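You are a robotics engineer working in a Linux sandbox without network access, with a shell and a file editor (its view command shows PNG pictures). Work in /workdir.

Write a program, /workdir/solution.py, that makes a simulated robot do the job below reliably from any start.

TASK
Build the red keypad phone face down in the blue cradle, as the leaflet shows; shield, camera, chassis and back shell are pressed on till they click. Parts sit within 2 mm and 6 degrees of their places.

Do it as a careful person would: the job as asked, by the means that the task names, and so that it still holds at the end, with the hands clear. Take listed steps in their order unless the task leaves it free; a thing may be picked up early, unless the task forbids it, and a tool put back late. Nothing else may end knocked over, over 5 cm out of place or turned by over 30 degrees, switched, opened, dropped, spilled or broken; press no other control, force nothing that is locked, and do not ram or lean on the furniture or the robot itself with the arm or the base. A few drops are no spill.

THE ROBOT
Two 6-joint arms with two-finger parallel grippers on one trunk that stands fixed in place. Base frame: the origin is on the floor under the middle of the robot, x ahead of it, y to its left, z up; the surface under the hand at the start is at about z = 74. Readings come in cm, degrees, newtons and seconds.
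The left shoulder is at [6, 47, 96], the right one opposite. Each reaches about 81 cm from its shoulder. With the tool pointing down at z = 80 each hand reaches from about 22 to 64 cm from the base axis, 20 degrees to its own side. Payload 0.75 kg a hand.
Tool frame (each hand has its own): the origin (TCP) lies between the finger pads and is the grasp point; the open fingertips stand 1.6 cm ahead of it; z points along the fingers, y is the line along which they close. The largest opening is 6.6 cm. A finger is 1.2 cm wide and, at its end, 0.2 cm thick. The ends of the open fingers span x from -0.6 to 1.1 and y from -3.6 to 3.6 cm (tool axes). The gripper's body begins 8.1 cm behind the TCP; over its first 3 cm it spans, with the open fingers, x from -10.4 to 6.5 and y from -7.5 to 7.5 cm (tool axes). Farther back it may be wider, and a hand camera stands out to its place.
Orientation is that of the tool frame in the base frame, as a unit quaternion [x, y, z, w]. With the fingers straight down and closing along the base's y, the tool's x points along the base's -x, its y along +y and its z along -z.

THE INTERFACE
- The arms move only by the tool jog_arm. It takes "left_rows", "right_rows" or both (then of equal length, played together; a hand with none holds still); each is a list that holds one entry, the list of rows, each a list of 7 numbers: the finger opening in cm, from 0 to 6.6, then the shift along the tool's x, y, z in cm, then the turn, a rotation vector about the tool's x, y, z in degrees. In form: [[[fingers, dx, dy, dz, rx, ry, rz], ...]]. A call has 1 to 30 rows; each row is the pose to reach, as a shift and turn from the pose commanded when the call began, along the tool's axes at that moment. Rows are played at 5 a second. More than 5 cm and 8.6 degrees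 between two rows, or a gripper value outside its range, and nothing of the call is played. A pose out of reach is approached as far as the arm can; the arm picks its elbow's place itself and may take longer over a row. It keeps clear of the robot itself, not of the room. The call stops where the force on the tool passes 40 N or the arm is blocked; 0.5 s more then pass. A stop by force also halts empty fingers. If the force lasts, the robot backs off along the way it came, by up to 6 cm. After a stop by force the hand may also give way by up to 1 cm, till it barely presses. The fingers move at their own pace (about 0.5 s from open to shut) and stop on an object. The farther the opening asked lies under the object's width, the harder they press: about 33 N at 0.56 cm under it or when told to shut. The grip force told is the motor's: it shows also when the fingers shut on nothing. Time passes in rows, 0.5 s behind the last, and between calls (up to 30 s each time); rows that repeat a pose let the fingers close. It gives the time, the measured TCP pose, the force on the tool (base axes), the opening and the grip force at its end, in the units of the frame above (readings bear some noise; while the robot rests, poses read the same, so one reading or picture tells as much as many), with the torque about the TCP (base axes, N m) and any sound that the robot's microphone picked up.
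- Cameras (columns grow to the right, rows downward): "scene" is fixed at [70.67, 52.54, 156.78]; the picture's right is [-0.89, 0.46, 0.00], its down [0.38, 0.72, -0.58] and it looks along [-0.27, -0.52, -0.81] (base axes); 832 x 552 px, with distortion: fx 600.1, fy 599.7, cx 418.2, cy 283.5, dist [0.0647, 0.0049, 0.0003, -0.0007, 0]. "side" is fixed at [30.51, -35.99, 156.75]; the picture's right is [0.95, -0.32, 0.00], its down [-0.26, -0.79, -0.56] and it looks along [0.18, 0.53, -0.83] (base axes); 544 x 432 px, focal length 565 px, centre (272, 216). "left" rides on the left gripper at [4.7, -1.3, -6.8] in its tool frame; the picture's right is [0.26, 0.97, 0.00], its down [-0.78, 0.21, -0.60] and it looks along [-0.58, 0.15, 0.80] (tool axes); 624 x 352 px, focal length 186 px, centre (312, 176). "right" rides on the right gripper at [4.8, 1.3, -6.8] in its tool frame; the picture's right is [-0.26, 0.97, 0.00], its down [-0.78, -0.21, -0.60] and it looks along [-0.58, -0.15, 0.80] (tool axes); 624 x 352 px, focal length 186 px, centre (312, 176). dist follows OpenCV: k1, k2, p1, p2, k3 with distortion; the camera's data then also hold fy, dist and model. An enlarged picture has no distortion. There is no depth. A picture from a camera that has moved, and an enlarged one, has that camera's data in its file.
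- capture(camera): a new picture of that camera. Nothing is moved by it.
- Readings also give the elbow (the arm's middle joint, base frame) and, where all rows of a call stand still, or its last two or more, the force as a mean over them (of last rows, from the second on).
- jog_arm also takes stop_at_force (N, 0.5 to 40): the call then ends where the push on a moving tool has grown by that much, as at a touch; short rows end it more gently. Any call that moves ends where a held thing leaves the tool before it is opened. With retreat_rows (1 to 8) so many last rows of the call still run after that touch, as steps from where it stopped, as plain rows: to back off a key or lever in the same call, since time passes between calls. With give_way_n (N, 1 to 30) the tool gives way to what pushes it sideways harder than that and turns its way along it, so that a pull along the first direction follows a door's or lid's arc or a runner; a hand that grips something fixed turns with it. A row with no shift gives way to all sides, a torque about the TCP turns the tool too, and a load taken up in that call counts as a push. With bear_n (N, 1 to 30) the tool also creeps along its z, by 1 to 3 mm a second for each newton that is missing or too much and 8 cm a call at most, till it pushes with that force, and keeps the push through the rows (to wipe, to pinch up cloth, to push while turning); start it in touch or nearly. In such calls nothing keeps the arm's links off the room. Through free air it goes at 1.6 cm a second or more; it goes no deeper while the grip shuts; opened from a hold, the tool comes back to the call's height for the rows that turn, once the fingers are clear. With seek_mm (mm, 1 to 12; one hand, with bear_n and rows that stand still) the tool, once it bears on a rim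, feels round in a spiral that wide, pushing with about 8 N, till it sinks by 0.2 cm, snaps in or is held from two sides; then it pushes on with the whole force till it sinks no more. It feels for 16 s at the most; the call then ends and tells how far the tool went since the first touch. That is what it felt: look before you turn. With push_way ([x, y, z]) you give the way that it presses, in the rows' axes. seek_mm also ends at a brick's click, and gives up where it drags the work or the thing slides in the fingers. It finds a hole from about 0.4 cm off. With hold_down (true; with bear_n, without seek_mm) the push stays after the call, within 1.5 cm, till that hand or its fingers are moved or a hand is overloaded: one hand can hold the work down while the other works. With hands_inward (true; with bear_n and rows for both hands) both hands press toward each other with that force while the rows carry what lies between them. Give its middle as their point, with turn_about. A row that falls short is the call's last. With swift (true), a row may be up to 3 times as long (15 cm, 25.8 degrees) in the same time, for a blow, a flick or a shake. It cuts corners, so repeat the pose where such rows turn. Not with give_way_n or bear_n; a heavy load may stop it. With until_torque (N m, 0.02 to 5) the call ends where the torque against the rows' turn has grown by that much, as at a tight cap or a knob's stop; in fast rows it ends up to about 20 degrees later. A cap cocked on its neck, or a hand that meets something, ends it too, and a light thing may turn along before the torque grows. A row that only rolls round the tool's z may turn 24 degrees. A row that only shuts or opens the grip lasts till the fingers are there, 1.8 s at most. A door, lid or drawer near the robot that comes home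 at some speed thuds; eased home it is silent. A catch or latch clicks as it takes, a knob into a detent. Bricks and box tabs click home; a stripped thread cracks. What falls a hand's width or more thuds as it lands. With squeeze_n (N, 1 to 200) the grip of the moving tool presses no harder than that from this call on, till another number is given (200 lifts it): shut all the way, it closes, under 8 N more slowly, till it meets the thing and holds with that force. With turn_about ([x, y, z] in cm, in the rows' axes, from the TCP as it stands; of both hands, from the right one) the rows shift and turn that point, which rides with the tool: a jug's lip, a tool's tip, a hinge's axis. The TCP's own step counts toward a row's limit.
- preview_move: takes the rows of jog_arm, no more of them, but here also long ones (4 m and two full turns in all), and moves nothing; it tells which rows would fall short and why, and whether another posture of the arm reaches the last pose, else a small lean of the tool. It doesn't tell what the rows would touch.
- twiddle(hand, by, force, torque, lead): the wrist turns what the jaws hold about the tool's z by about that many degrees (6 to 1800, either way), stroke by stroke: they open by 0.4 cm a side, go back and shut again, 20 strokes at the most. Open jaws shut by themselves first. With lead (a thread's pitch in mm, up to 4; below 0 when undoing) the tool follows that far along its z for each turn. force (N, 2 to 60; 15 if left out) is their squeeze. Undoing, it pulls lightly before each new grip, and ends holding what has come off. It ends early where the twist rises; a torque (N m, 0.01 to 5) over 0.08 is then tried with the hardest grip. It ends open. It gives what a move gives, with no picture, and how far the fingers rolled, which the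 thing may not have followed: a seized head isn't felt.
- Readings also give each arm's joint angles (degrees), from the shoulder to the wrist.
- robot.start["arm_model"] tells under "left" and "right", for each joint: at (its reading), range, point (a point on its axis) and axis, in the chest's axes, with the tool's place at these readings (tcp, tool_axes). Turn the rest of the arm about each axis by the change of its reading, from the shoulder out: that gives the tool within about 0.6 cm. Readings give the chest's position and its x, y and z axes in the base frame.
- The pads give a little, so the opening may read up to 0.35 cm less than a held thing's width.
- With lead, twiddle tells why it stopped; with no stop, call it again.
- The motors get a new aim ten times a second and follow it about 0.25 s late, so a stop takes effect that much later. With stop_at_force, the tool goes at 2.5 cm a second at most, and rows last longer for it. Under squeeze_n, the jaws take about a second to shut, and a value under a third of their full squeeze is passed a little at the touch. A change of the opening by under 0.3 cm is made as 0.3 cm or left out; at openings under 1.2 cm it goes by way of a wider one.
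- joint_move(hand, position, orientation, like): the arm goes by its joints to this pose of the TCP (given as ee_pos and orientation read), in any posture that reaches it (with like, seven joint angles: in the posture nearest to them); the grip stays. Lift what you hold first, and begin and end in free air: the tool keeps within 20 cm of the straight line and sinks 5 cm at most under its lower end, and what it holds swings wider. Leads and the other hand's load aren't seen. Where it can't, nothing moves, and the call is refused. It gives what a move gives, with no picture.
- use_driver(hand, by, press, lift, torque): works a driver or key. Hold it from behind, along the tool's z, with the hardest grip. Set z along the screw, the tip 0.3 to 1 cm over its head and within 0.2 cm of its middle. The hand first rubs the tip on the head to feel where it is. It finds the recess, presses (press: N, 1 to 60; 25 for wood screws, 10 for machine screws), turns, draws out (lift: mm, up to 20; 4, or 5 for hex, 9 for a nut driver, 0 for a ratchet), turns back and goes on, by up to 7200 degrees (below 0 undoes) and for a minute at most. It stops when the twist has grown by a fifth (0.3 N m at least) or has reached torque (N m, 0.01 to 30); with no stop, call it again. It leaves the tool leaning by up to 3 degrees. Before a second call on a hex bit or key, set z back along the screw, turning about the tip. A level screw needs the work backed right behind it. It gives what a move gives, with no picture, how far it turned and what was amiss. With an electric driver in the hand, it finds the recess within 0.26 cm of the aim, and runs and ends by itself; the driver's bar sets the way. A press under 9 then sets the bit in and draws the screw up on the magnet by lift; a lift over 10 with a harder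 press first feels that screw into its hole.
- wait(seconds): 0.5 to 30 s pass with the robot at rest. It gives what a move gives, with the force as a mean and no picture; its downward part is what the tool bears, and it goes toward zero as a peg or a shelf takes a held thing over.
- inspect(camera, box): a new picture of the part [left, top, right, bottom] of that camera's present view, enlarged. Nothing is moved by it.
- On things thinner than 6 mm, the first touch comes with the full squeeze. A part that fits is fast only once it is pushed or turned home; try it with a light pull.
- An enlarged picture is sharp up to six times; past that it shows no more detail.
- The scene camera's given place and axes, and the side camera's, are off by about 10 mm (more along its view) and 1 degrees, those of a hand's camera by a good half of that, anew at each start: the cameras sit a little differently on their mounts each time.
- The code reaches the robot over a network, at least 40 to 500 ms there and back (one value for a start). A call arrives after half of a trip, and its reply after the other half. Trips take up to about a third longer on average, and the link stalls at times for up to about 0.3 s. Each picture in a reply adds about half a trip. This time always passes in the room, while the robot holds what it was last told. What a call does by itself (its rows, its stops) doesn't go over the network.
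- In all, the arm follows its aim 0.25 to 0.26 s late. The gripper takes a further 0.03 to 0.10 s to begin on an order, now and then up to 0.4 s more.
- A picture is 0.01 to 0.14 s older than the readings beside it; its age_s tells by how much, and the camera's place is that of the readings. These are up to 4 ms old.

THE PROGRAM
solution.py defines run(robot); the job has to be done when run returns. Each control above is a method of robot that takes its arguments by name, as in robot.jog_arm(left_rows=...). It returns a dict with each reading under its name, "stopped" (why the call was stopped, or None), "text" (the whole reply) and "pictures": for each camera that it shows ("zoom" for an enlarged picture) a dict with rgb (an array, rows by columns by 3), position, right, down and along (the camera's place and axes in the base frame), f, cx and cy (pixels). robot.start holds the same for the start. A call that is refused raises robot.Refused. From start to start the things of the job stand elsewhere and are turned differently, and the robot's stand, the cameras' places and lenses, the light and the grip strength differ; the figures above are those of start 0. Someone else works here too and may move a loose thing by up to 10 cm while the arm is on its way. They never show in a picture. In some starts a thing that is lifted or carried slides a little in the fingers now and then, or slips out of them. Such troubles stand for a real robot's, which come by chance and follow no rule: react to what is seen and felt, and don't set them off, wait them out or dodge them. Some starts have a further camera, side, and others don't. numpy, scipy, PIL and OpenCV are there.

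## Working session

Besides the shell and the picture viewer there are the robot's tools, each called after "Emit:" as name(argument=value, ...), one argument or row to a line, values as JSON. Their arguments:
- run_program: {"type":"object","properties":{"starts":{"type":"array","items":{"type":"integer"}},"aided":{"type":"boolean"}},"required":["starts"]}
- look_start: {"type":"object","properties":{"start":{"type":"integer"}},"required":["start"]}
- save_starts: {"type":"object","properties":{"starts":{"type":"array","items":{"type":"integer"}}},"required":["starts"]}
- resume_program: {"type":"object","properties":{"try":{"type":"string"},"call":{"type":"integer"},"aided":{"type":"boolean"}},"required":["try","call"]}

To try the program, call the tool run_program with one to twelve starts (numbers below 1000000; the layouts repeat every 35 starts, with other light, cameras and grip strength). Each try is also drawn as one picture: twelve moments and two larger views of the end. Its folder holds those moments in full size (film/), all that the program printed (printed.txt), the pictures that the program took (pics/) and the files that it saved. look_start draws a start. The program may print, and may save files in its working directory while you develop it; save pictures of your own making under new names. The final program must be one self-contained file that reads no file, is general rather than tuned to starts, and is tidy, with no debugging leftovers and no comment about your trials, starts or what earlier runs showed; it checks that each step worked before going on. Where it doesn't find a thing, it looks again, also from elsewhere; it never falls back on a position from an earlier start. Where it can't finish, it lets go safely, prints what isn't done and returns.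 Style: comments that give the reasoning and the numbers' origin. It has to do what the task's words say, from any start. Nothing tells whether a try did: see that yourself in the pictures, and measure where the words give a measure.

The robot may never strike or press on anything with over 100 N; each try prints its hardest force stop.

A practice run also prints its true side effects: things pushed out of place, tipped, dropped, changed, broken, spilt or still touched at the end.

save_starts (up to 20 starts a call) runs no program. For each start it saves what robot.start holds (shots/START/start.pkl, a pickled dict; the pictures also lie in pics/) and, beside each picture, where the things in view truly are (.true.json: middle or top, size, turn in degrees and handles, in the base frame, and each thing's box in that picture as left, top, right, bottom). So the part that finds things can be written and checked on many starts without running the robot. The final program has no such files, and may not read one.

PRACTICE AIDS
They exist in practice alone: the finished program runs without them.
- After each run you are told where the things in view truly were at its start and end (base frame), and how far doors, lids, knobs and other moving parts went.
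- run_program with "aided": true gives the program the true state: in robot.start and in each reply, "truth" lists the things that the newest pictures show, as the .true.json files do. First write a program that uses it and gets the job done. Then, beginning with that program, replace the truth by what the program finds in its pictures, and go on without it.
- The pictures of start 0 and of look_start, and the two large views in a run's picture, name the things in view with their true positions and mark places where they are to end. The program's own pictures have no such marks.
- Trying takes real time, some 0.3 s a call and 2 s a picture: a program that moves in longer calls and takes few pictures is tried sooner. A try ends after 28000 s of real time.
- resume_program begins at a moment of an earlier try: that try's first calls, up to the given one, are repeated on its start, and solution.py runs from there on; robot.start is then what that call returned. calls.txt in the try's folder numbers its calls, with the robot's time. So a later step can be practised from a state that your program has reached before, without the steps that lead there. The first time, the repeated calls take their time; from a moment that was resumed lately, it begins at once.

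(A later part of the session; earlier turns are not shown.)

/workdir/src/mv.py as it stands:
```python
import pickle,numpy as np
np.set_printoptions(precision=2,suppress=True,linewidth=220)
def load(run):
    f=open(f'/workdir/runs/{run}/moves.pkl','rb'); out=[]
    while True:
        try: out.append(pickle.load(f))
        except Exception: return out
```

```bash
cd /workdir && cat src/g_plan.py
```

```text
from f_scene import *

# ---------------------------------------------------------------- planning
# Each choice gets a cost: about 1 for a mild drawback, infinite where it can't be done.

DOWN = spin(1, 180)  # the tool pointing down and closing along y
SPARE = 0.36  # the least opening beyond a part's width: the gripper makes no change under 0.3 cm
TIP_CORNERS = np.array([[-0.19, 0, 1.6], [0.82, 0, 1.6]])


def above(T, height):
    return shift(0, 0, height) @ T


def leaning(way, pitch):
    """The tool with its closing line level, turned to a heading and with its tips swung that way."""
    return spin(2, way) @ spin(1, -np.asarray(pitch)) @ DOWN


def grip_width(part, grasps):
    return np.ptp(grasps[..., :3, 1] @ part.body.corners.T, axis=-1)


def grasps_for(part, at):
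    """Tool poses in the part's frame that pinch it as it lies at a pose, and how poor each hold is."""
    pad = lattice(np.arange(-0.4, 1, 0.06), [0], np.arange(0.03, 0.6, 0.06))
    pad = pad[(pad[:, 0] > -0.19 - 0.36 * pad[:, 2]) & (pad[:, 0] < 0.82 + 0.2 * pad[:, 2])] * [1, 1, -1] + [0, 0, 1.6]
    grasps, costs = [], []
    for way in range(0, 360, 90 if part.period else 20):
        corners, up = carry(spin(2, -way), part.body.corners), (at @ spin(2, way))[2, :3]
        width = np.ptp(corners[:, 1])
        if width > OPEN - 0.8 or abs(up[1]) > 0.65:
            continue
        # The flat stretch of the side that a finger meets, and the part as seen along the closing line, with up up.
        side = corners[corners[:, 1] > width / 2 - 0.05]
        level = spin(1, np.degrees(np.arctan2(up[0], up[2])))
        outline = carry(inverse(level), side)
        low, high = outline.min(0), outline.max(0)
        half = max((high[0] - low[0]) / 2 - 0.3, 0.12)
        bites = [bite for bite in (0.17, 0.22, 0.28, 0.35, 0.45, 0.6, 0.8) if bite < high[2] - low[2] + 0.05]
        pitch, bite, along = lattice(np.arange(-42, 43, 4), bites, np.linspace(-half, half, 2 * int(half / 0.9) + 3)).T
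        tools = leaning(0, pitch)
        tools[:, 2, 3] = high[2] - bite - carry(tools, TIP_CORNERS)[..., 2].min(1)
        pads = carry(tools, pad)
        low_enough = pads[..., 2] < high[2]
        tools[:, 0, 3] = (low[0] + high[0]) / 2 + along - np.sum(pads[..., 0] * low_enough, 1) / low_enough.sum(1)
        tools = level @ tools
        pads = carry(tools, pad)[..., ::2]
        touch = np.all((pads > side.min(0)[::2]) & (pads < side.max(0)[::2]), -1)
        area = touch.sum(1) * 0.06 ** 2
        lever = np.sum(pads[..., 0] * touch, 1) / np.maximum(touch.sum(1), 1)
        aside = touch @ (pad[:, 0] - TIP[0]) / np.maximum(touch.sum(1), 1)
        cost = 1.5 * np.log(0.2 / np.clip(area, 1e-3, 0.2)) + (lever / min(4, part.size[0] / 1.5)) ** 2
        cost += (aside / 0.17) ** 2 + (up[1] / 0.3) ** 2
        grasps.append((spin(2, way) @ tools)[area > 0.03])
        costs.append(cost[area > 0.03])
    return (np.concatenate(grasps), np.concatenate(costs)) if grasps else (np.zeros((0, 4, 4)), np.zeros(0))


def some_of(costs, count):
    """Indices of a varied choice among the possible ones, cheap ones more often."""
    order = np.argsort(costs + 1.5 * DICE.gumbel(size=len(costs)))[:count]
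    return order[np.isfinite(costs[order])]


class Planner:
    """Weighs the ways to handle one part among the things that lie around it."""

    def __init__(self, scene, part):
        self.scene, self.part = scene, part
        things = scene.things(part)
        self.tight, self.roomy, self.wide = (Relief(things, margin) for margin in (0.05, 0.25, 1.2))

    def posture(self, arm, tools, least=1.2):
        """Cost of the arm's posture and of the camera's slant; the gripper's body must be clear."""
        room = np.minimum(arm.room(tools), arm.room(above(tools, 3)))
        slant = angle(tools[..., :3, :3] @ (TIP - arm.mount[:3, 3]), -UP)
        costs = np.where((room > least) & (tilt(tools) > 130), (np.maximum(10 - room, 0) / 6) ** 2
                         + (slant / 50) ** 2 + ((180 - tilt(tools)) / 60) ** 2, np.inf)
        able = np.isfinite(costs)
        if able.any():
            clear = -self.wide.depth(tools[able], BODY_POINTS)
            costs[able] += np.where(clear > 0.3, (np.maximum(1.8 - clear, 0) / 1.2) ** 2, np.inf)
        return costs

    def overlap(self, relief, tools, widths, spare=SPARE):
        """How much too low the fingers are for closing or opening at these poses."""
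        depths, widths = np.zeros(len(tools)), np.round(widths, 1)
        for width in np.unique(widths):
            depths[widths == width] = relief.depth(tools[widths == width], finger_points(width, width + spare))
        return depths

    def handling(self, arm, places, grasps, picking, least=1.2):
        """Cost of picking the part up at poses, or of putting it down there."""
        tools = places @ grasps
        costs = self.posture(arm, tools, least)
        able = np.isfinite(costs)
        tools, widths = tools[able], np.broadcast_to(grip_width(self.part, grasps), able.shape)[able]
        low = self.overlap(self.tight, tools, widths)
        if picking:
            cramped = self.overlap(self.roomy, tools, widths) > 0
            costs[able] += np.where(low < -0.03, cramped + (np.maximum(low + 0.1, 0) / 0.08) ** 2, np.inf)
        else:
            # The fingers may stop on a pocket's wall, as long as the part is already well inside it.
            costs[able] += np.where(low < 0.13, (np.maximum(low + 0.03, 0) / 0.09) ** 2, np.inf)
        return costs

    def seating(self, arm, grasps, least=1.2):
        """For each grasp: the cost of setting the part in its place, and the best way to offer it."""
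        offers, costs = self.part.offers()
        costs = costs[:, None] + self.handling(arm, self.part.goal() @ offers[:, None], grasps, False, least)
        return costs.min(0), offers[costs.argmin(0)]

    def spots(self, count):
        """Free places on the mats and the empty stands where the part would lie flat and firmly."""
        part, tries = self.part, 1500
        places = shift(DICE.uniform(-9, 11, tries), DICE.uniform(7, 24, tries) * DICE.choice(SIDES, tries), 0)
        places = places @ spin(2, DICE.uniform(-180, 180, tries))
        bench = Relief([self.scene.bench])
        places, margin, _ = map(np.concatenate, zip(*(bench.rest(part, some, 0.03) for some in np.split(places, 10))))
        places = places[(margin > 0.2 * part.size[:2].min()) & (places[:, 2, 3] < STAND + 0.01)]
        places = places[(self.wide if part.size[0] < 3 else self.roomy).depth(places, part.points) < 0.01]
        return places[:count]

    def turnings(self, grasps):
        """For each grasp: the attitude in which the part is best let go, and the quarter turns that it will then
        still lack to be upright. From 23 degrees askew a small part falls flat by itself."""
        pitches = np.arange(-42, 43, 2)[:, None]
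        attitudes = leaning(0, pitches) @ inverse(grasps)
        up = attitudes[..., 2, :3]
        askew = np.degrees(np.arccos(np.clip(np.abs(up).max(-1), 0, 1)))
        lacking = np.where(np.abs(up).argmax(-1) == 2, 1 - np.sign(up[..., 2]), 1)
        costs = 8 * lacking + (askew / 14 * max(1, self.part.size[0] / 3)) ** 2 + 20 * (askew > 23) + (np.minimum(pitches + 34, 0) / 14) ** 2
        best = costs.argmin(0), np.arange(len(grasps))
        attitudes = pose(attitudes[best][:, :3, :3])
        attitudes = spin(2, -heading(attitudes)) @ attitudes
        middles, lowest = carry(attitudes, self.part.middle), carry(attitudes, self.part.corners)[..., 2].min(1)
        return shift(-middles[:, 0], -middles[:, 1], -lowest) @ attitudes, lacking[best], costs[best]

    def detour(self, arms, choices):
        """The best way to lay the part down for a fresh hold, for a part that is askew or out of one arm's reach.
        choices holds (arm, grasps, costs); the answer is (cost, arm, grasp, place)."""
        grasps, holds = grasps_for(self.part, np.eye(4))
        finishes = []
        for arm in arms:
            few = some_of(holds, 6000 // len(self.part.offers()[0]))
            costs = holds[few] + self.seating(arm, grasps[few])[0]
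            chosen = some_of(costs, 60)
            finishes.append((arm, grasps[few][chosen], costs[chosen]))
        best = (np.inf, None, None, None)
        for attempt in range(8):
            spots = self.spots(70)[:, None]
            onward = np.min([np.min(costs + self.handling(arm, spots, last, True), 1, initial=np.inf)
                             for arm, last, costs in finishes], 0)
            for arm, first, costs in choices:
                attitudes, lacking, turning = self.turnings(first)
                chosen = some_of(costs + turning, 50)
                places, first = spots @ attitudes[chosen], first[chosen]
                # A part that stays on its side is next taken with the hand leaning the other way.
                mirrored = nudged(places @ first, np.r_[0, 0, 0, 0, 0, 180], places[..., :3, 3])
                again = np.min([self.posture(other, mirrored) for other in arms], 0) if lacking[chosen].any() else 0
                totals = (costs + turning)[chosen] + self.handling(arm, places, first, False)
                totals = totals + np.where(lacking[chosen] > 0, again, np.minimum(onward[:, None], 40))
                if totals.size and totals.min() < best[0]:
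                    at = np.unravel_index(totals.argmin(), totals.shape)
                    best = (totals[at], arm, first[at[1]], places[at])
            if attempt and best[0] < 30:
                break
        return best

    def first_hold(self, arms, shunned, bearable):
        """The arm and the grasp with which to pick the part up. shunned holds tool poses that have failed;
        a direct way to the part's place is taken if its cost is bearable."""
        part = self.part
        grasps, holds = grasps_for(part, part.pose)
        for tool in shunned:
            off = difference(part.pose @ grasps, tool)
            holds = holds + 3 * np.exp(-length(off[:, :3]) - length(off[:, 3:]) / 20)
        choices, best = [], (np.inf, None, None)
        for arm in arms:
            costs = holds + self.handling(arm, part.pose, grasps, True)
            chosen = some_of(costs, 6000 // len(part.offers()[0]))
            if len(chosen):
                choices.append((arm, grasps[chosen], costs[chosen]))
                totals = costs[chosen] + self.seating(arm, grasps[chosen])[0]
                best = min(best, (totals.min(), arm, grasps[chosen][totals.argmin()]), key=lambda entry: entry[0])
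        if best[0] > bearable and choices:
            best = min(best, self.detour(arms, choices)[:3], key=lambda entry: entry[0])
        if not np.isfinite(best[0]):
            raise Trouble(f"no hand can take hold of the {part.name} where it lies")
        return best[1:]

    def push(self, arms, point):
        """The arm and the tool pose for pressing on a point with the lowest edge of the shut fingertips."""
        way, pitch = lattice(np.arange(0, 360, 10), np.arange(-40, 41, 4)).T
        edges = TIP_CORNERS.mean(0) + np.clip(pitch / 8, -1, 1)[:, None] * np.diff(TIP_CORNERS, axis=0) / 2
        tools = pose(place=point) @ leaning(way, pitch) @ pose(place=-edges)
        cramped = self.roomy.depth(tools, finger_points(0)) > -0.1
        costs = np.array([self.posture(arm, tools) + (pitch / 20) ** 2 + 5 * cramped for arm in arms])
        which, best = np.unravel_index(costs.argmin(), costs.shape)
        if not np.isfinite(costs[which, best]):
            raise Trouble(f"no hand can press on the {self.part.name}")
        return arms[which], tools[best], edges[best]

    def viewpoint(self, arm, point, distance, whim):
        """A tool pose from which a point shows clear of the fingers, nearly from above; and its cost."""
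        aim = carry(arm.mount, distance * unit([0, -0.35, 1]))
        tools = pose(place=point) @ leaning(*lattice(np.arange(0, 360, 15), np.arange(-40, 41, 10)).T) @ pose(place=-aim)
        slant = angle(tools[:, :3, :3] @ (aim - arm.mount[:3, 3]), -UP)
        clear = self.wide.depth(tools, np.vstack([BODY_POINTS, finger_points(OPEN)[::5]])) < -3
        costs = ((slant - 18) / 15) ** 2 + length(arm.joints_for(tools) - arm.joints) / 100 + whim * DICE.random(len(tools))
        costs = np.where(clear & (arm.room(tools) > 5), costs, np.inf)
        return costs.min(), tools[costs.argmin()]
```

```bash
cd /workdir && cat src/h_job.py src/dev.py
```

```text
from g_plan import *

# ------------------------------------------------------------------ the job

HOVER = 3.0  # height from which a part or its place is first looked at closely
SQUEEZE = 14  # N; the parts weigh a few grams, and the pads sink in under a hard grip


class Builder:
    def __init__(self, robot):
        self.robot, self.scene = robot, Scene()
        self.arms = [Arm(robot, hand) for hand in ("left", "right")]
        self.active = None
        self.fitted = set()

    # ---- getting about

    @staticmethod
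    def parking(arm):
        """A pose of the base frame, high and near the shoulder, that leaves the bench to the other arm."""
        return pose(place=arm.linkage.shoulder + [19, -5 * arm.side, 6]) @ DOWN

    def travel(self, arm, joints):
        """Go by the joints, lifted just enough to clear everything, so that a part that slips has a short fall."""
        if self.active not in (None, arm):
            self.park()
        self.active = arm
        path = np.linspace(arm.joints, joints, 25)
        tools = arm.tool_at(path)
        points = [BODY_POINTS, finger_points(arm.gap, arm.opening)[::4]]
        if arm.held:
            points.append(carry(arm.held.grip, arm.held.feet[::3]))
        lift = Relief(self.scene.things(), 1.2).depth(tools, np.vstack(points)) + 2
        # Rise and sink at 45 degrees at most between neighbouring points.
        lift = np.clip(np.max(lift - length(tools[:, None, :3, 3] - tools[:, :3, 3]), 1), 0, 25)
        up, down = above(tools[0], np.linspace(0, lift[0], 4)), above(tools[-1], np.linspace(lift[-1], 0, 4))
        path = arm.joints_for(np.vstack([up[1:], above(tools, lift), down[1:]]))
        return arm.follow(np.clip(path, *(arm.linkage.limits + [1, -1]).T), 1.8 if arm.held else 2.5)

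    def park(self):
        arm, self.active = self.active, None
        self.travel(arm, arm.linkage.backward(self.parking(arm)))
        self.active = None

    def find_bench(self, arm):
        """Calibrate an arm's camera, and find the bench from high above with it."""
        arm.base = shift(48, 4, 74)  # the middle of the stretch of table that both arms reach
        for attempt, (x, y, way) in enumerate(((33, 12, 0), (36, 18, -15), (30, 6, 15))):
            arm.jump(shift(x, y * arm.side, 103) @ leaning(180 + way * arm.side, -36))
            self.active = arm
            if arm.mount is arm.read_mount and calibrate_mount(arm) < 0.7:
                arm.mount = arm.read_mount
            elif self.scene.look(arm):
                return
        raise Trouble(f"the {arm.hand} camera does not find the cradle")

    # ---- finding parts

    def view(self, point, distance=17, whim=0.0):
        """Look at a point of the scene with whichever arm suits; gives the arm and its whole view."""
        planner = Planner(self.scene, None)
        ready = [arm for arm in self.arms if arm.fixes]
        offers = [(*planner.viewpoint(arm, point, distance, whim), arm) for arm in ready]
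        cost, tool, arm = min(offers, key=lambda offer: offer[0] + 2 * (offer[2] is not self.active))
        if not np.isfinite(cost):
            return arm, None
        arm.opening = OPEN
        self.travel(arm, arm.joints_for(tool))
        return arm, self.scene.look(arm)

    def hunt(self, part):
        """Find a part: first where it was last, then all over the bench, and once more from other sides."""
        last = part.centre() * [1, 1, 0] + MAT * UP
        stations = lattice([-15, -5, 6], np.arange(-24, 25, 12), [MAT])
        stations = stations[np.argsort(length(stations - last))]
        for number, point in enumerate([last, last, *stations, *stations]):
            arm, pictures = self.view(point, 17 if number != 1 else 14, 3 * (number == 1 or number > 16))
            if pictures and self.scene.find(arm, part, pictures[0]):
                return
        raise Trouble(f"the {part.name} is nowhere to be seen")

    def survey(self):
        """Find every part. Large ones come first, so that they aren't mistaken for small ones of their colour."""
        for arm in self.arms:
            arm.jump(self.parking(arm))
        for arm in self.arms[::-1]:
            if self.active:
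                self.park()
            self.find_bench(arm)
            own = [part for part in self.scene.parts if part.pose[1, 3] * arm.side > 0]
            for part in sorted(own, key=lambda part: -part.size[0] * part.size[1]):
                self.hunt(part)

    # ---- handling

    def sees(self, part):
        return self.scene.shares.get(part, 1) > 0.5

    def check(self, arm, part, across=None):
        """A close look at a part; if it isn't quite where it should be, search around there. False if it has gone."""
        pictures = self.scene.look(arm, part.centre(), across or 2.2 + 0.6 * part.size[1])
        if pictures and self.scene.shares.get(part, 0) < 0.75:
            self.scene.refind(arm, part, pictures)
        return bool(pictures) and self.sees(part)

    def sink(self, arm, tool, heights, within):
        """Go down over a pose by fine moves. At the last height, go on till the fingertips are within so many cm.
        False if they stay much farther off."""
        goals = carry(tool, TIP) + np.outer([*heights, *heights[-1:] * 6], UP)
        for number, goal in enumerate(goals):
            miss = (carry(arm.tool, TIP) - goal) / (within * np.array([1, 1, 1.5 + 0.3 * heights[-1] / within]))
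            if number >= len(heights) and length(miss) < 1 + 0.15 * (number - len(heights)):
                return True
            if not arm.edge(TIP, goal):
                return False
        return length(carry(arm.tool, TIP) - goals[-1]) < 3 * within

    def line_up(self, arm, tool, within):
        """Come down to 1.3 cm over a pose, again if need be, till the tool is turned as wanted within so many degrees."""
        for attempt in range(4):
            if attempt:
                arm.straight(above(tool, 2.5))
            arm.straight(above(tool, 1.3))
            if length(difference(tool, arm.tool)[3:]) < within:
                return

    def pick(self, arm, part, grasp):
        """Take a part and lift it. False if it was not where the grasp was planned for, or isn't held."""
        planned, width = part.pose, float(grip_width(part, grasp))
        arm.opening = OPEN
        self.travel(arm, arm.joints_for(above(part.pose @ grasp, HOVER)))
        for stage in range(2):
            if not self.check(arm, part):
                part.known = False
                return False
            if length(carry(part.pose, part.body.corners) - carry(planned, part.body.corners)).max() > 0.25 + 0.02 * width:
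                return False
            if stage == 0:
                planner, tool = Planner(self.scene, part), part.pose @ grasp
                spare = next((s for s in (1.1, 0.8, 0.55) if planner.overlap(planner.roomy, tool[None], [width], s) < 0), SPARE)
                arm.opening = min(width + spare, OPEN)
                self.line_up(arm, tool, 1.0)
        tool = part.pose @ grasp
        if not self.sink(arm, tool, (0.6, 0.2, 0), 0.05):
            arm.straight(above(arm.tool, 2))
            return False
        arm.grip(0, squeeze_n=SQUEEZE)
        grip = inverse(arm.tool) @ part.pose
        if not width - 0.45 < arm.gap < width + 0.2:
            self.let_go(arm, part)
            return False
        # The fingers centre the part between them and turn it square to their tips.
        skew = np.degrees((grip[:3, :3] @ grasp[:3, 1])[0])
        squared = nudged(grip, [0, -carry(grip, part.body.middle)[1], 0, 0, 0, skew], TIP)
        arm.held, part.grip, part.spread = part, squared, self.scene.LOOSE / 4
        arm.straight(above(arm.tool, 1.5))
        return self.holds(arm)

    def holds(self, arm, across=None):
        """Look at the held part, which updates its pose in the fingers. If it has gone, the hand is noted as empty."""
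        part = arm.held
        arm.riders(arm.tool)
        if arm.gap > 0.25:
            self.check(arm, part, across)
            return True
        arm.held, part.grip, part.known = None, None, False
        return False

    def let_go(self, arm, part, opening=None):
        """Open a little and draw the hand up."""
        arm.riders(arm.tool)
        arm.grip(opening or arm.gap + 0.6, 2)
        arm.held, part.grip, part.spread = None, None, self.scene.LOOSE
        arm.straight(above(arm.tool, 2.0), 0.5)

    def put(self, arm, part, place, precise):
        """Lower the held part to a pose and let it go; place gives the pose, which follows the latest look.
        False if the part has slipped so that the move must be planned anew."""
        planned = part.grip
        self.travel(arm, arm.joints_for(above(place() @ inverse(part.grip), HOVER)))
        for stage in range(3 if precise else 2):
            if not self.holds(arm, 3 + 0.6 * part.size[1]):
                return False
            slip = difference(part.grip, planned)
            if length(slip[:3]) > 0.3 or length(slip[3:]) > 6:
                return False
            planner, tool = Planner(self.scene, part), place() @ inverse(part.grip)
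            tool = above(tool, np.clip(planner.overlap(planner.tight, tool[None], [arm.gap])[0], 0, 0.3))
            if stage == 0:
                self.line_up(arm, tool, 0.6 if precise and part.size[0] > 4 else 1.2)
            elif stage == 1 and precise:
                self.sink(arm, tool, (0.9, 0.65), 0.1)
        # What is left of the tool's turn can't be mended now, so aim the part's middle rather than the fingertips.
        tool = pose(arm.tool[:3, :3], carry(tool @ part.grip, part.middle) - arm.tool[:3, :3] @ carry(part.grip, part.middle))
        self.sink(arm, tool, (0.45, 0.28) if precise else (0.6, 0.25), 0.035 if precise else 0.2)
        for height in (0.1, -0.02):
            arm.edge(TIP, carry(tool, TIP) + height * UP, touching=True)
        width = grip_width(part, inverse(part.grip))
        spare = next((s for s in (0.8, 0.55) if planner.overlap(planner.tight, tool[None], [width], s) < 0.02), SPARE)
        self.let_go(arm, part, max(width + spare, arm.gap + SPARE))
        arm.grip(min(width + 2.5, OPEN), 2)
        part.known = self.check(arm, part)
        return True

    def deliver(self, arm, part, bearable):
        """Put the held part in its place or, if this hold won't do for that, where it can be taken afresh."""
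        for _ in range(5):
            planner, grasp = Planner(self.scene, part), inverse(part.grip)
            costs, offers = planner.seating(arm, grasp[None], 0.3)
            if costs[0] < bearable:
                done = self.put(arm, part, lambda: part.goal() @ offers[0], True)
            else:
                cost, _, _, spot = planner.detour(self.arms, [(arm, grasp[None], np.zeros(1))])
                if not np.isfinite(cost):
                    break
                done = self.put(arm, part, lambda: spot, False)
            if done or not arm.held:
                return
        raise Trouble(f"the {part.name} can't be put down as it is held")

    # ---- fitting

    def seated(self, part):
        """Whether a part lies in its place; one that clicks may still stand high or askew before it is pressed."""
        off = difference(part.pose, part.twin(part.goal(), part.pose))
        # The pockets leave 0.5 mm all round. A part that has caught on a wall, 1.3 mm high or more, lies at least
        # twice that far to one side, and slants by the wall's height over its own length.
        radius = part.size[:2].max() / 2
        aside = length(off[:2]) + 0.7 * radius * abs(np.radians(off[5]))
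        slant = 1 + np.degrees((0.14 if part.clicks else 0.045) / radius)
        high = 0.35 if part.clicks else 0.1 + 0.15 / radius
        return bool(part.known and aside < (0.22 if part.clicks else 0.16) and abs(off[2]) < high and length(off[3:5]) < slant)

    def press(self, part):
        """Press on the middle of a part with the shut fingertips."""
        point = carry(part.pose, [0, 0, part.high[2]])
        arm, tool, edge = Planner(self.scene, part).push(self.arms, point)
        arm.opening = OPEN
        self.travel(arm, arm.joints_for(above(tool, HOVER)))
        self.check(arm, part)
        arm.opening = 0
        tool = pose(place=carry(part.pose, [0, 0, part.high[2]]) - point) @ tool
        self.line_up(arm, tool, 2)
        if self.sink(arm, tool, (0.6, 0.25), 0.07):
            arm.edge(TIP, carry(tool, TIP), touching=True)
            arm.bear_down(edge, (12, 20, 27, 33))
        arm.straight(above(arm.tool, 3))
        arm.grip(OPEN, 2)
        part.spread = self.scene.LOOSE
        self.check(arm, part)

    def fit(self, part):
        """Bring one part into its place, by as many holds as it takes."""
        shunned, snaps = [], sum(arm.snaps for arm in self.arms)
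        for attempt in range(12):
            if not part.known:
                self.hunt(part)
            if self.seated(part):
                for _ in range(2 * part.clicks):
                    if sum(arm.snaps for arm in self.arms) == snaps:
                        self.press(part)
                if not part.clicks or sum(arm.snaps for arm in self.arms) > snaps:
                    self.fitted.add(part)
                    return
            bearable = 9 + 4 * attempt
            arm, grasp = Planner(self.scene, part).first_hold(self.arms, shunned, bearable)
            tool = part.pose @ grasp
            if self.pick(arm, part, grasp):
                self.deliver(arm, part, bearable + 3)
            else:
                shunned.append(tool)
        raise Trouble(f"the {part.name} does not go into its place")

    def build(self):
        self.survey()
        for part in self.scene.parts:
            self.fit(part)


def run(robot):
    builder = Builder(robot)
    try:
        builder.build()
    except Trouble as trouble:
        print("Not done:", trouble)
    if builder.active:
        builder.park()
# dev wrapper: logging, overlays, snapshots, resume
import os
os.environ['OPENBLAS_NUM_THREADS']='1'; os.environ['OMP_NUM_THREADS']='1'
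import sys,time,pickle,traceback,functools,json,glob,re
import h_job,f_scene,d_arm,g_plan
from h_job import *
cv2.setNumThreads(1)
np.set_printoptions(precision=2,suppress=True,linewidth=220)
NAMES={'front housing':'housing','display module':'display','rubber keypad':'keypad','earpiece capsule':'earpiece','blue microphone':'microphone','green main board':'board','processor shield':'shield','camera module':'camera','brass buzzer motor':'buzzer','grey chassis':'chassis','round loudspeaker':'loudspeaker','white torch lamp':'lamp','yellow battery':'battery','red back shell':'shell'}
class G: f=None; calls=0; t=0; n=0; B=None; depth=0; truth={}; stops=[]
def log(*a):
    if G.f: print(f'[{G.calls} {G.t:.0f}]'+' '*G.depth,*a,file=G.f,flush=True)
def fmt(T): return f'({T[0,3]:.2f} {T[1,3]:.2f} {T[2,3]:.2f} h{heading(T):.1f} t{tilt(T):.1f})'
class Proxy:
    def __init__(s,r): s._r=r; s.start=r.start; s.Refused=r.Refused
    def __getattr__(s,n):
        f=getattr(s._r,n)
        def g(**k):
            r=f(**k); G.calls+=1; G.t=r.get('t',G.t)
            if r.get('stopped'): log('STOPPED',r['stopped']); G.stops.append(G.calls)
            extra=[l for l in r['text'].split('\n') if not re.match(r'(t:|left_|right_|chest|left joints|right joints|truth)',l)] if n not in('capture','inspect') else []
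            if extra: log('TEXT',' | '.join(extra)[:400])
            for t in r.get('truth') or []:
                if isinstance(t,dict) and t.get('name') in NAMES: G.truth[NAMES[t['name']]]=t
            return r
        return g
def state(B):
    return dict(parts=[(p.pose,p.grip,p.spread,p.known) for p in B.scene.parts],active=B.active and B.active.hand,
        fitted=[p.name for p in B.fitted],
        arms=[{**{k:v for k,v in vars(a).items() if k not in('robot','fingers','held','reply','whole')},'held':a.held and a.held.name} for a in B.arms])
def restore(B,st):
    P={p.name:p for p in B.scene.parts}
    for p,s in zip(B.scene.parts,st['parts']): p.pose,p.grip,p.spread,p.known=s
    for a,s in zip(B.arms,st['arms']): vars(a).update(s); a.held=P.get(s['held'])
    B.active=next((a for a in B.arms if a.hand==st['active']),None); B.fitted={P[n] for n in st['fitted']}
def overlay(S,arm,pic,tool):
    tool=tool@inverse(arm.tool)@arm.tool_at(pic.joints); things=S.things()+arm.riders(tool)
    E=Edges(pic,tool@arm.mount,things,range(len(things)),spacing=5); im=(255*(pic.rgb[...,::-1]/255.)**0.7).astype(np.uint8).copy()
    if len(E.thing):
        off,m=E.search(3); w=weigh(off,m,np.zeros(len(m)),1.2)[1]
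        for p,x in zip(E.pixel,w): cv2.circle(im,tuple(int(16*v) for v in p),12,(0,255,0) if x>.5 else (255,0,255),-1,cv2.LINE_AA,4)
    return im
def pack(p):
    return dict(png=cv2.imencode('.jpg',p.rgb,[cv2.IMWRITE_JPEG_QUALITY,98,cv2.IMWRITE_JPEG_SAMPLING_FACTOR,cv2.IMWRITE_JPEG_SAMPLING_FACTOR_444])[1],f=p.f,centre=p.centre,read_pose=p.read_pose,joints=p.joints)
def unpack(d):
    T=d['read_pose']; p=Picture(dict(rgb=cv2.imdecode(d['png'],1),f=d['f'],cx=d['centre'][0]+.5,cy=d['centre'][1]+.5,right=T[:3,0],down=T[:3,1],along=T[:3,2],position=T[:3,3])); p.joints=d['joints']; return p
def wrap(cls,name,before=None,after=None,indent=True):
    f=getattr(cls,name)
    @functools.wraps(f)
    def g(*a,**k):
        c=before(*a,**k) if before else None; G.depth+=indent
        try: r=f(*a,**k)
        finally: G.depth-=indent
        if after: after(c,r,*a,**k)
        return r
    setattr(cls,name,g)
def install():
    def fit_b(S,arm,pics,tool,doubt,*a): return state(G.B),arm.held and arm.held.grip
    def fit_a(c,r,S,arm,pics,tool,doubt,*a):
        if sys._getframe(2).f_code.co_name=='refind' and S.shares.get(sys._getframe(2).f_locals['part'],0)<sys._getframe(2).f_locals['share']+0.08: return
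        G.n+=1; near=[p for p in S.parts if p in S.shares and length(p.centre()-r[:3,3])<7]
        log(f'fit#{G.n} {arm.hand[0]} agr{S.agreement:.2f} inn',difference(r,arm.tool),' '.join(f'{p.name[:5]}{S.shares[p]:.2f}' for p in near),*(('grip',difference(arm.held.grip,c[1])) if arm.held else ()))
        im=np.hstack([overlay(S,arm,p,r) for p in pics]); arm.riders(r)
        cv2.imwrite(f'look/{G.n:03}.jpg',cv2.putText(im,str(G.n),(4,16),0,.55,(0,255,255)),[cv2.IMWRITE_JPEG_QUALITY,88])
        pickle.dump(dict(state=c[0],hand=arm.hand,pics=[pack(p) for p in pics],tool=tool,doubt=doubt,out=r),open(f'look/{G.n:03}.pkl','wb'))
    wrap(Scene,'fit',fit_b,fit_a)
    def rest_a(c,r,bd,part,spot,relief):
        log('resting',part.name,spot,' '.join(f'{v:.2f}{fmt(T)}' for v,T,_ in r[:3]))
        G.n+=1; pickle.dump(dict(state=state(G.B),hand=G.B.active.hand,pics=[pack(bd.picture)],part=part.name,spot=spot),open(f'look/{G.n:03}r.pkl','wb'))
    wrap(Backdrop,'resting',None,rest_a)
    wrap(Scene,'find',None,lambda c,r,S,arm,p,w,*a: log('find',p.name,r,fmt(p.pose)))
    wrap(Scene,'refind',lambda S,a,p,*x: p.pose,lambda c,r,S,a,p,*x: log('refind',p.name,difference(p.pose,c)) if c is not p.pose else None)
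    wrap(h_job,'calibrate_mount',None,lambda c,r,arm: log('mount',round(r,2),difference(arm.mount,arm.read_mount)))
    wrap(Builder,'hunt',lambda B,p: log('hunt',p.name))
    def pick_b(B,arm,p,g):
        pickle.dump(state(B),open(f'state_{G.calls}.pkl','wb')); t=p.pose@g; log('PICK',p.name,fmt(p.pose),arm.hand,f'lean{180-tilt(t):.0f} camlow{t[2,0]<0} room{float(arm.room(t)):.1f} tip',carry(g,TIP),f'z{carry(g,TIP_CORNERS)[:,2].min():.2f} w{grip_width(p,g):.2f}')
    wrap(Builder,'pick',pick_b,lambda c,r,B,arm,p,g: log('picked',r,'gap',arm.gap,*(('vs plan',difference(inverse(p.grip),g)) if arm.held else ())))
    def put_a(c,r,B,arm,p,place,precise): log('put done',r,p.known,fmt(p.pose),'off',difference(p.pose,p.twin(place(),p.pose)))
    wrap(Builder,'put',lambda B,arm,p,place,precise: log('PUT',p.name,fmt(place()),precise,f'room{float(arm.room(place()@inverse(p.grip))):.1f}'),put_a)
    wrap(Builder,'press',lambda B,p: (pickle.dump(state(B),open(f'state_{G.calls}.pkl','wb')),log('PRESS',p.name)),lambda c,r,B,p: log('pressed',[a.snaps for a in B.arms],'off',difference(p.pose,p.twin(p.goal(),p.pose))))
    wrap(Arm,'edge',lambda a,pt,goal,*x,**k: goal-carry(a.tool,pt),lambda c,r,a,pt,goal,*x,**k: log('edge want',c,'miss',carry(a.tool,pt)-goal,'F',a.reply[a.hand+'_ft_force']))
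    wrap(Arm,'straight',None,lambda c,r,a,T,*x,**k: log('straight miss',difference(a.tool,T),'band',a.band-BAND_MIDDLE))
    wrap(Arm,'grip',None,lambda c,r,a,o,*x,**k: log('grip',round(float(o),2),'gap',a.gap,'force',a.reply[a.hand+'_grasp_force']))
    def jog_a(c,r,a,cmds,**k):
        if sys._getframe(2).f_code.co_name=='bear_down': log('bear tip',carry(a.tool,TIP),'F',a.reply[a.hand+'_ft_force'])
        pickle.dump(dict(call=G.calls,hand=a.hand,t=G.t,before=c[0],cmd0=a.linkage.backward(c[1]),band=c[2],cmds=a.linkage.backward(cmds),after=a.joints,ok=r,opt=k,why=sys._getframe(2).f_code.co_name,F=a.reply[a.hand+'_ft_force'],held=a.held and a.held.name),G.moves); G.moves.flush()
    G.moves=open('moves.pkl','wb'); wrap(Arm,'jog',lambda a,*x,**k:(a.joints,a.command,a.band.copy()),jog_a,False)
    def part_b(B,p):
        log('=====',p.name); pickle.dump(state(B),open(f'state_{G.calls}.pkl','wb'))
    wrap(Builder,'fit',part_b)
def main(robot,script,resume=None):
    os.makedirs('look',exist_ok=True); G.f=open('log.txt','w'); install(); t0=time.time()
    P=Proxy(robot)
    if resume: P.start=pickle.load(open(os.path.dirname(resume)+'/start.pkl','rb'))
    pickle.dump(dict(P.start),open('start.pkl','wb'))
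    B=G.B=Builder(P)
    if resume:
        restore(B,pickle.load(open(resume,'rb'))); G.calls=int(re.findall(r'state_(\d+)',resume)[0])
    try: script(B)
    except Exception: print(''.join(traceback.format_exc().splitlines(True)[-5:])[-500:]); log(traceback.format_exc())
    pickle.dump(state(B),open(f'state_{G.calls}.pkl','wb'))
    print(f'calls {G.calls} t {G.t:.0f} real {time.time()-t0:.0f} cpu {time.process_time():.0f} stops {G.stops} fitted {len(B.fitted)}')
def layout_truth(s):
    T={}
    for f in glob.glob(f'/workdir/shots/{s%35}/pics/*.true.json'):
        for t in json.load(open(f))['things']:
            if t['name'] in NAMES: T[NAMES[t['name']]]=t
    h=T['housing']['centre']; o=np.array([min((46.5,51.5),key=lambda v:abs(v+6.5-h[0])),min((12,7,2,-3),key=lambda v:abs(v+10-h[1])),74])
    return T,o
def compare(B):
    T,o=layout_truth(int(re.findall(r'start(\d+)',os.getcwd())[0])); bad=[]
    for p in B.scene.parts:
        if p.name not in T: continue
        t=T[p.name]; d=p.centre()-(np.array(t['centre'])-o); dy=wrapped(heading(p.pose)-t['yaw']-90,p.period) if p.period else 0
        line=f"{p.name} {p.known} d{d} yaw{dy:.0f} tilt{tilt(p.pose):.0f}/{t['tilt']}"; log(line)
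        if not p.known or length(d)>.2 or abs(tilt(p.pose)-t['tilt'])>4 or abs(dy)>3: bad.append(line)
    print('survey:',bad or 'ok')
```

```bash
cd /workdir && cat /tmp/band3.py; ls runs; cat /tmp/tplan.py; cat src/sheet.py src/raw.py
```

```text
import sys; sys.path.insert(0,'/workdir/src')
from h_job import *
from mv import load
import pickle
np.set_printoptions(precision=3,suppress=True,linewidth=220)
seqs=[]
for run in sys.argv[1:]:
    st=pickle.load(open(f'runs/{run}/start.pkl','rb'))
    for hand in('left','right'):
        L=Linkage(st,hand); S=[]
        for m in load(run):
            if m['hand']!=hand: continue
            if not m['ok'] or 'bear_n' in m['opt']: break
            if m['why'] not in('edge','follow') or m['F'][2]>3.5: continue
            q=m['after']; T=L.forward(q+0.01*np.eye(7,6,-1)); P=carry(T,TIP); m['J']=(P[1:]-P[0])/0.01
            m['x']=np.sin(np.radians(q[1]+L.crank))+np.sin(np.radians(q[1]+q[2]))-1.6; m['b']=1/np.sin(np.radians(min(q[2]-L.crank,90)))-1
            m['moved']=q-m['before'] if m['why']=='edge' else m['cmds'][-1]-m['cmds'][max(len(m['cmds'])-3,0)]
            S.append(m)
        seqs.append(S)
def ev(P):
    E=[];B=[]
    for S in seqs:
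        off=np.zeros((len(P),6))
        for m in S:
            mid=P[:,:6]+np.outer(P[:,12]*m['x'],np.eye(6)[1])+np.outer(P[:,14]*m['b'],[0,.5,-1,0,.45,0]); half=np.abs(P[:,6:12]+np.outer(P[:,13]*m['x'],np.eye(6)[1]))
            c=m['cmds'][-1]
            if m['why']=='edge':
                free=c-mid-off-m['before']; mv=free-np.clip(free,-half,half)*np.exp(-.8/CREEP_TIME); E.append((m['before']+mv-m['after'])@m['J']); B.append(m['b'])
            lag=c-m['after']; off=off*P[:,16:17].clip(0,1)+P[:,15:16]*(np.abs(m['moved'])>.15)*(lag-np.sign(m['moved'])*half*np.exp(-.5/CREEP_TIME)-mid-off)
    return np.array(E),np.array(B)
f=lambda P:-np.mean(length(ev(P)[0]*[1,1,.6]),0)
P0=np.r_[BAND_MIDDLE,BAND_HALF,0,0,0,.6,1]
def show(n,p):
    E,B=ev(p[None]); E=E[:,0]; print(n,p.round(2).tolist(),len(E),'near',np.sqrt((E[B<.3]**2).mean(0)),'far',np.sqrt((E[B>=.3]**2).mean(0)),(B>=.3).sum())
show('old',P0)
P1=P0.copy(); P1[12:]=-1,.65,.8,.25,1; show('guess',P1)
b,v=climb(f,P1,spread(np.full(12,.07),.3,.3,.3,.1,.05),25,400); show('fit',b)
b[15]=0; show('nogain',b)
003_start0
004_start3
005_start0
006_start0
006_start2
006_start4
007_start0
008_start0
008_start2
008_start4
009_start0
009_start1
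010_start0
011_start0
012_start0
013_start0
013_start1
013_start2
014_start0
015_start0
015_start8
016_start0
017_start0
018_start0
019_start0
020_start0
021_start0
022_start0
022_start9
023_start9
024_start9
025_start9
import sys,pickle,json,glob,time; sys.path.insert(0,'/workdir/src')
from g_plan import *
np.set_printoptions(precision=2,suppress=True,linewidth=200)
NAMES={'front housing':'housing','display module':'display','rubber keypad':'keypad','earpiece capsule':'earpiece','blue microphone':'microphone','green main board':'board','processor shield':'shield','camera module':'camera','brass buzzer motor':'buzzer','grey chassis':'chassis','round loudspeaker':'loudspeaker','white torch lamp':'lamp','yellow battery':'battery','red back shell':'shell'}
def setup(s):
    class R: start=pickle.load(open(f'/workdir/shots/{s}/start.pkl','rb'))
    T={}
    for f in glob.glob(f'/workdir/shots/{s}/pics/*.true.json'):
        for t in json.load(open(f))['things']:
            if t['name'] in NAMES: T[NAMES[t['name']]]=t
    h=T['housing']['centre']; o=np.array([min((46.5,51.5),key=lambda v:abs(v+6.5-h[0])),min((12,7,2,-3),key=lambda v:abs(v+10-h[1])),74])
    S=Scene(); arms=[Arm(R,h) for h in ('left','right')]
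    for a in arms: a.base=shift(*o); a.errors[6:12]=DICE.normal(0,3,6)
    for p in S.parts:
        p.known=True
        if p.name in T: t=T[p.name]; p.pose=shift(*(np.r_[t['centre'][:2],t['foot_top_z'][0]]-o))@spin(2,t['yaw']+90)
    return S,arms,o
def desc(P,arm,T,g):
    t=T@g; z=t[:3,2]; return f"{arm.hand[0]} lean{180-tilt(t):3.0f} room{float(arm.room(t)):4.1f} x{carry(g,TIP)[0]:4.1f} z{carry(g,TIP_CORNERS)[:,2].min():.2f} w{grip_width(P.part,g):.1f}"
if __name__=='__main__':
  for s in map(int,sys.argv[1:]):
    S,arms,o=setup(s); print('start',s,o)
    for p in S.parts:
        t0=time.process_time(); txt=''
        for n in range(4):
            P=Planner(S,p)
            try: arm,g=P.first_hold(arms,[],9+4*n)
            except Trouble as e: txt+=str(e); break
            c,seat=P.seating(arm,g[None]); txt+=desc(P,arm,p.pose,g)
            if np.isfinite(c[0]): txt+=f' seat{c[0]:.1f}'; break
            c,_,_,pl=P.detour(arms,[(arm,g[None],np.zeros(1))]); txt+=f' ->{c:.1f} {pl[:3,3].round(1)} {heading(pl):.0f}| '; p.pose=pl
        p.pose=p.goal()
        if p.clicks: a,t,e=P.push(arms,carry(p.pose,[0,0,p.high[2]])); txt+=f' push {a.hand[0]} {180-tilt(t):.0f}'
        print(s,f' {p.name[:8]:8} {time.process_time()-t0:.1f}s',txt)
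import sys,cv2; sys.path.insert(0,'/workdir/src')
from plot import grid
import glob,numpy as np
d=glob.glob(f'/workdir/runs/{sys.argv[1]}')[0]; half=[a for a in sys.argv[2:] if a in('z','w')]
ims=[cv2.imread(f'{d}/look/{int(n):03}.jpg') for n in sys.argv[2:] if n not in('z','w')]
if half: ims=[cv2.putText(i[:,-624:].copy() if half[0]=='z' else i[:,:624].copy(),n,(4,40),0,.55,(0,255,255)) for i,n in zip(ims,[a for a in sys.argv[2:] if a not in half])]
grid(ims,2 if half else 1,'/workdir/v/a.png')
# raw.py RUN N.. : plain enlargements (last picture of each look) -> v/a.png
import sys,cv2,pickle,glob; sys.path.insert(0,'/workdir/src')
from plot import grid
import numpy as np
d=glob.glob(f'/workdir/runs/{sys.argv[1]}')[0]; ims=[]
for n in sys.argv[2:]:
    w=n.endswith('w'); n=n.rstrip('w')
    f=glob.glob(f'{d}/look/{int(n):03}*.pkl')[0]; im=cv2.imdecode(pickle.load(open(f,'rb'))['pics'][0 if w else -1]['png'],1)[...,::-1]
    ims.append(cv2.putText((255*(im/255.)**0.65).astype(np.uint8).copy(),n,(4,16),0,.55,(0,255,255)))
grid(ims,2,'/workdir/v/a.png')
```

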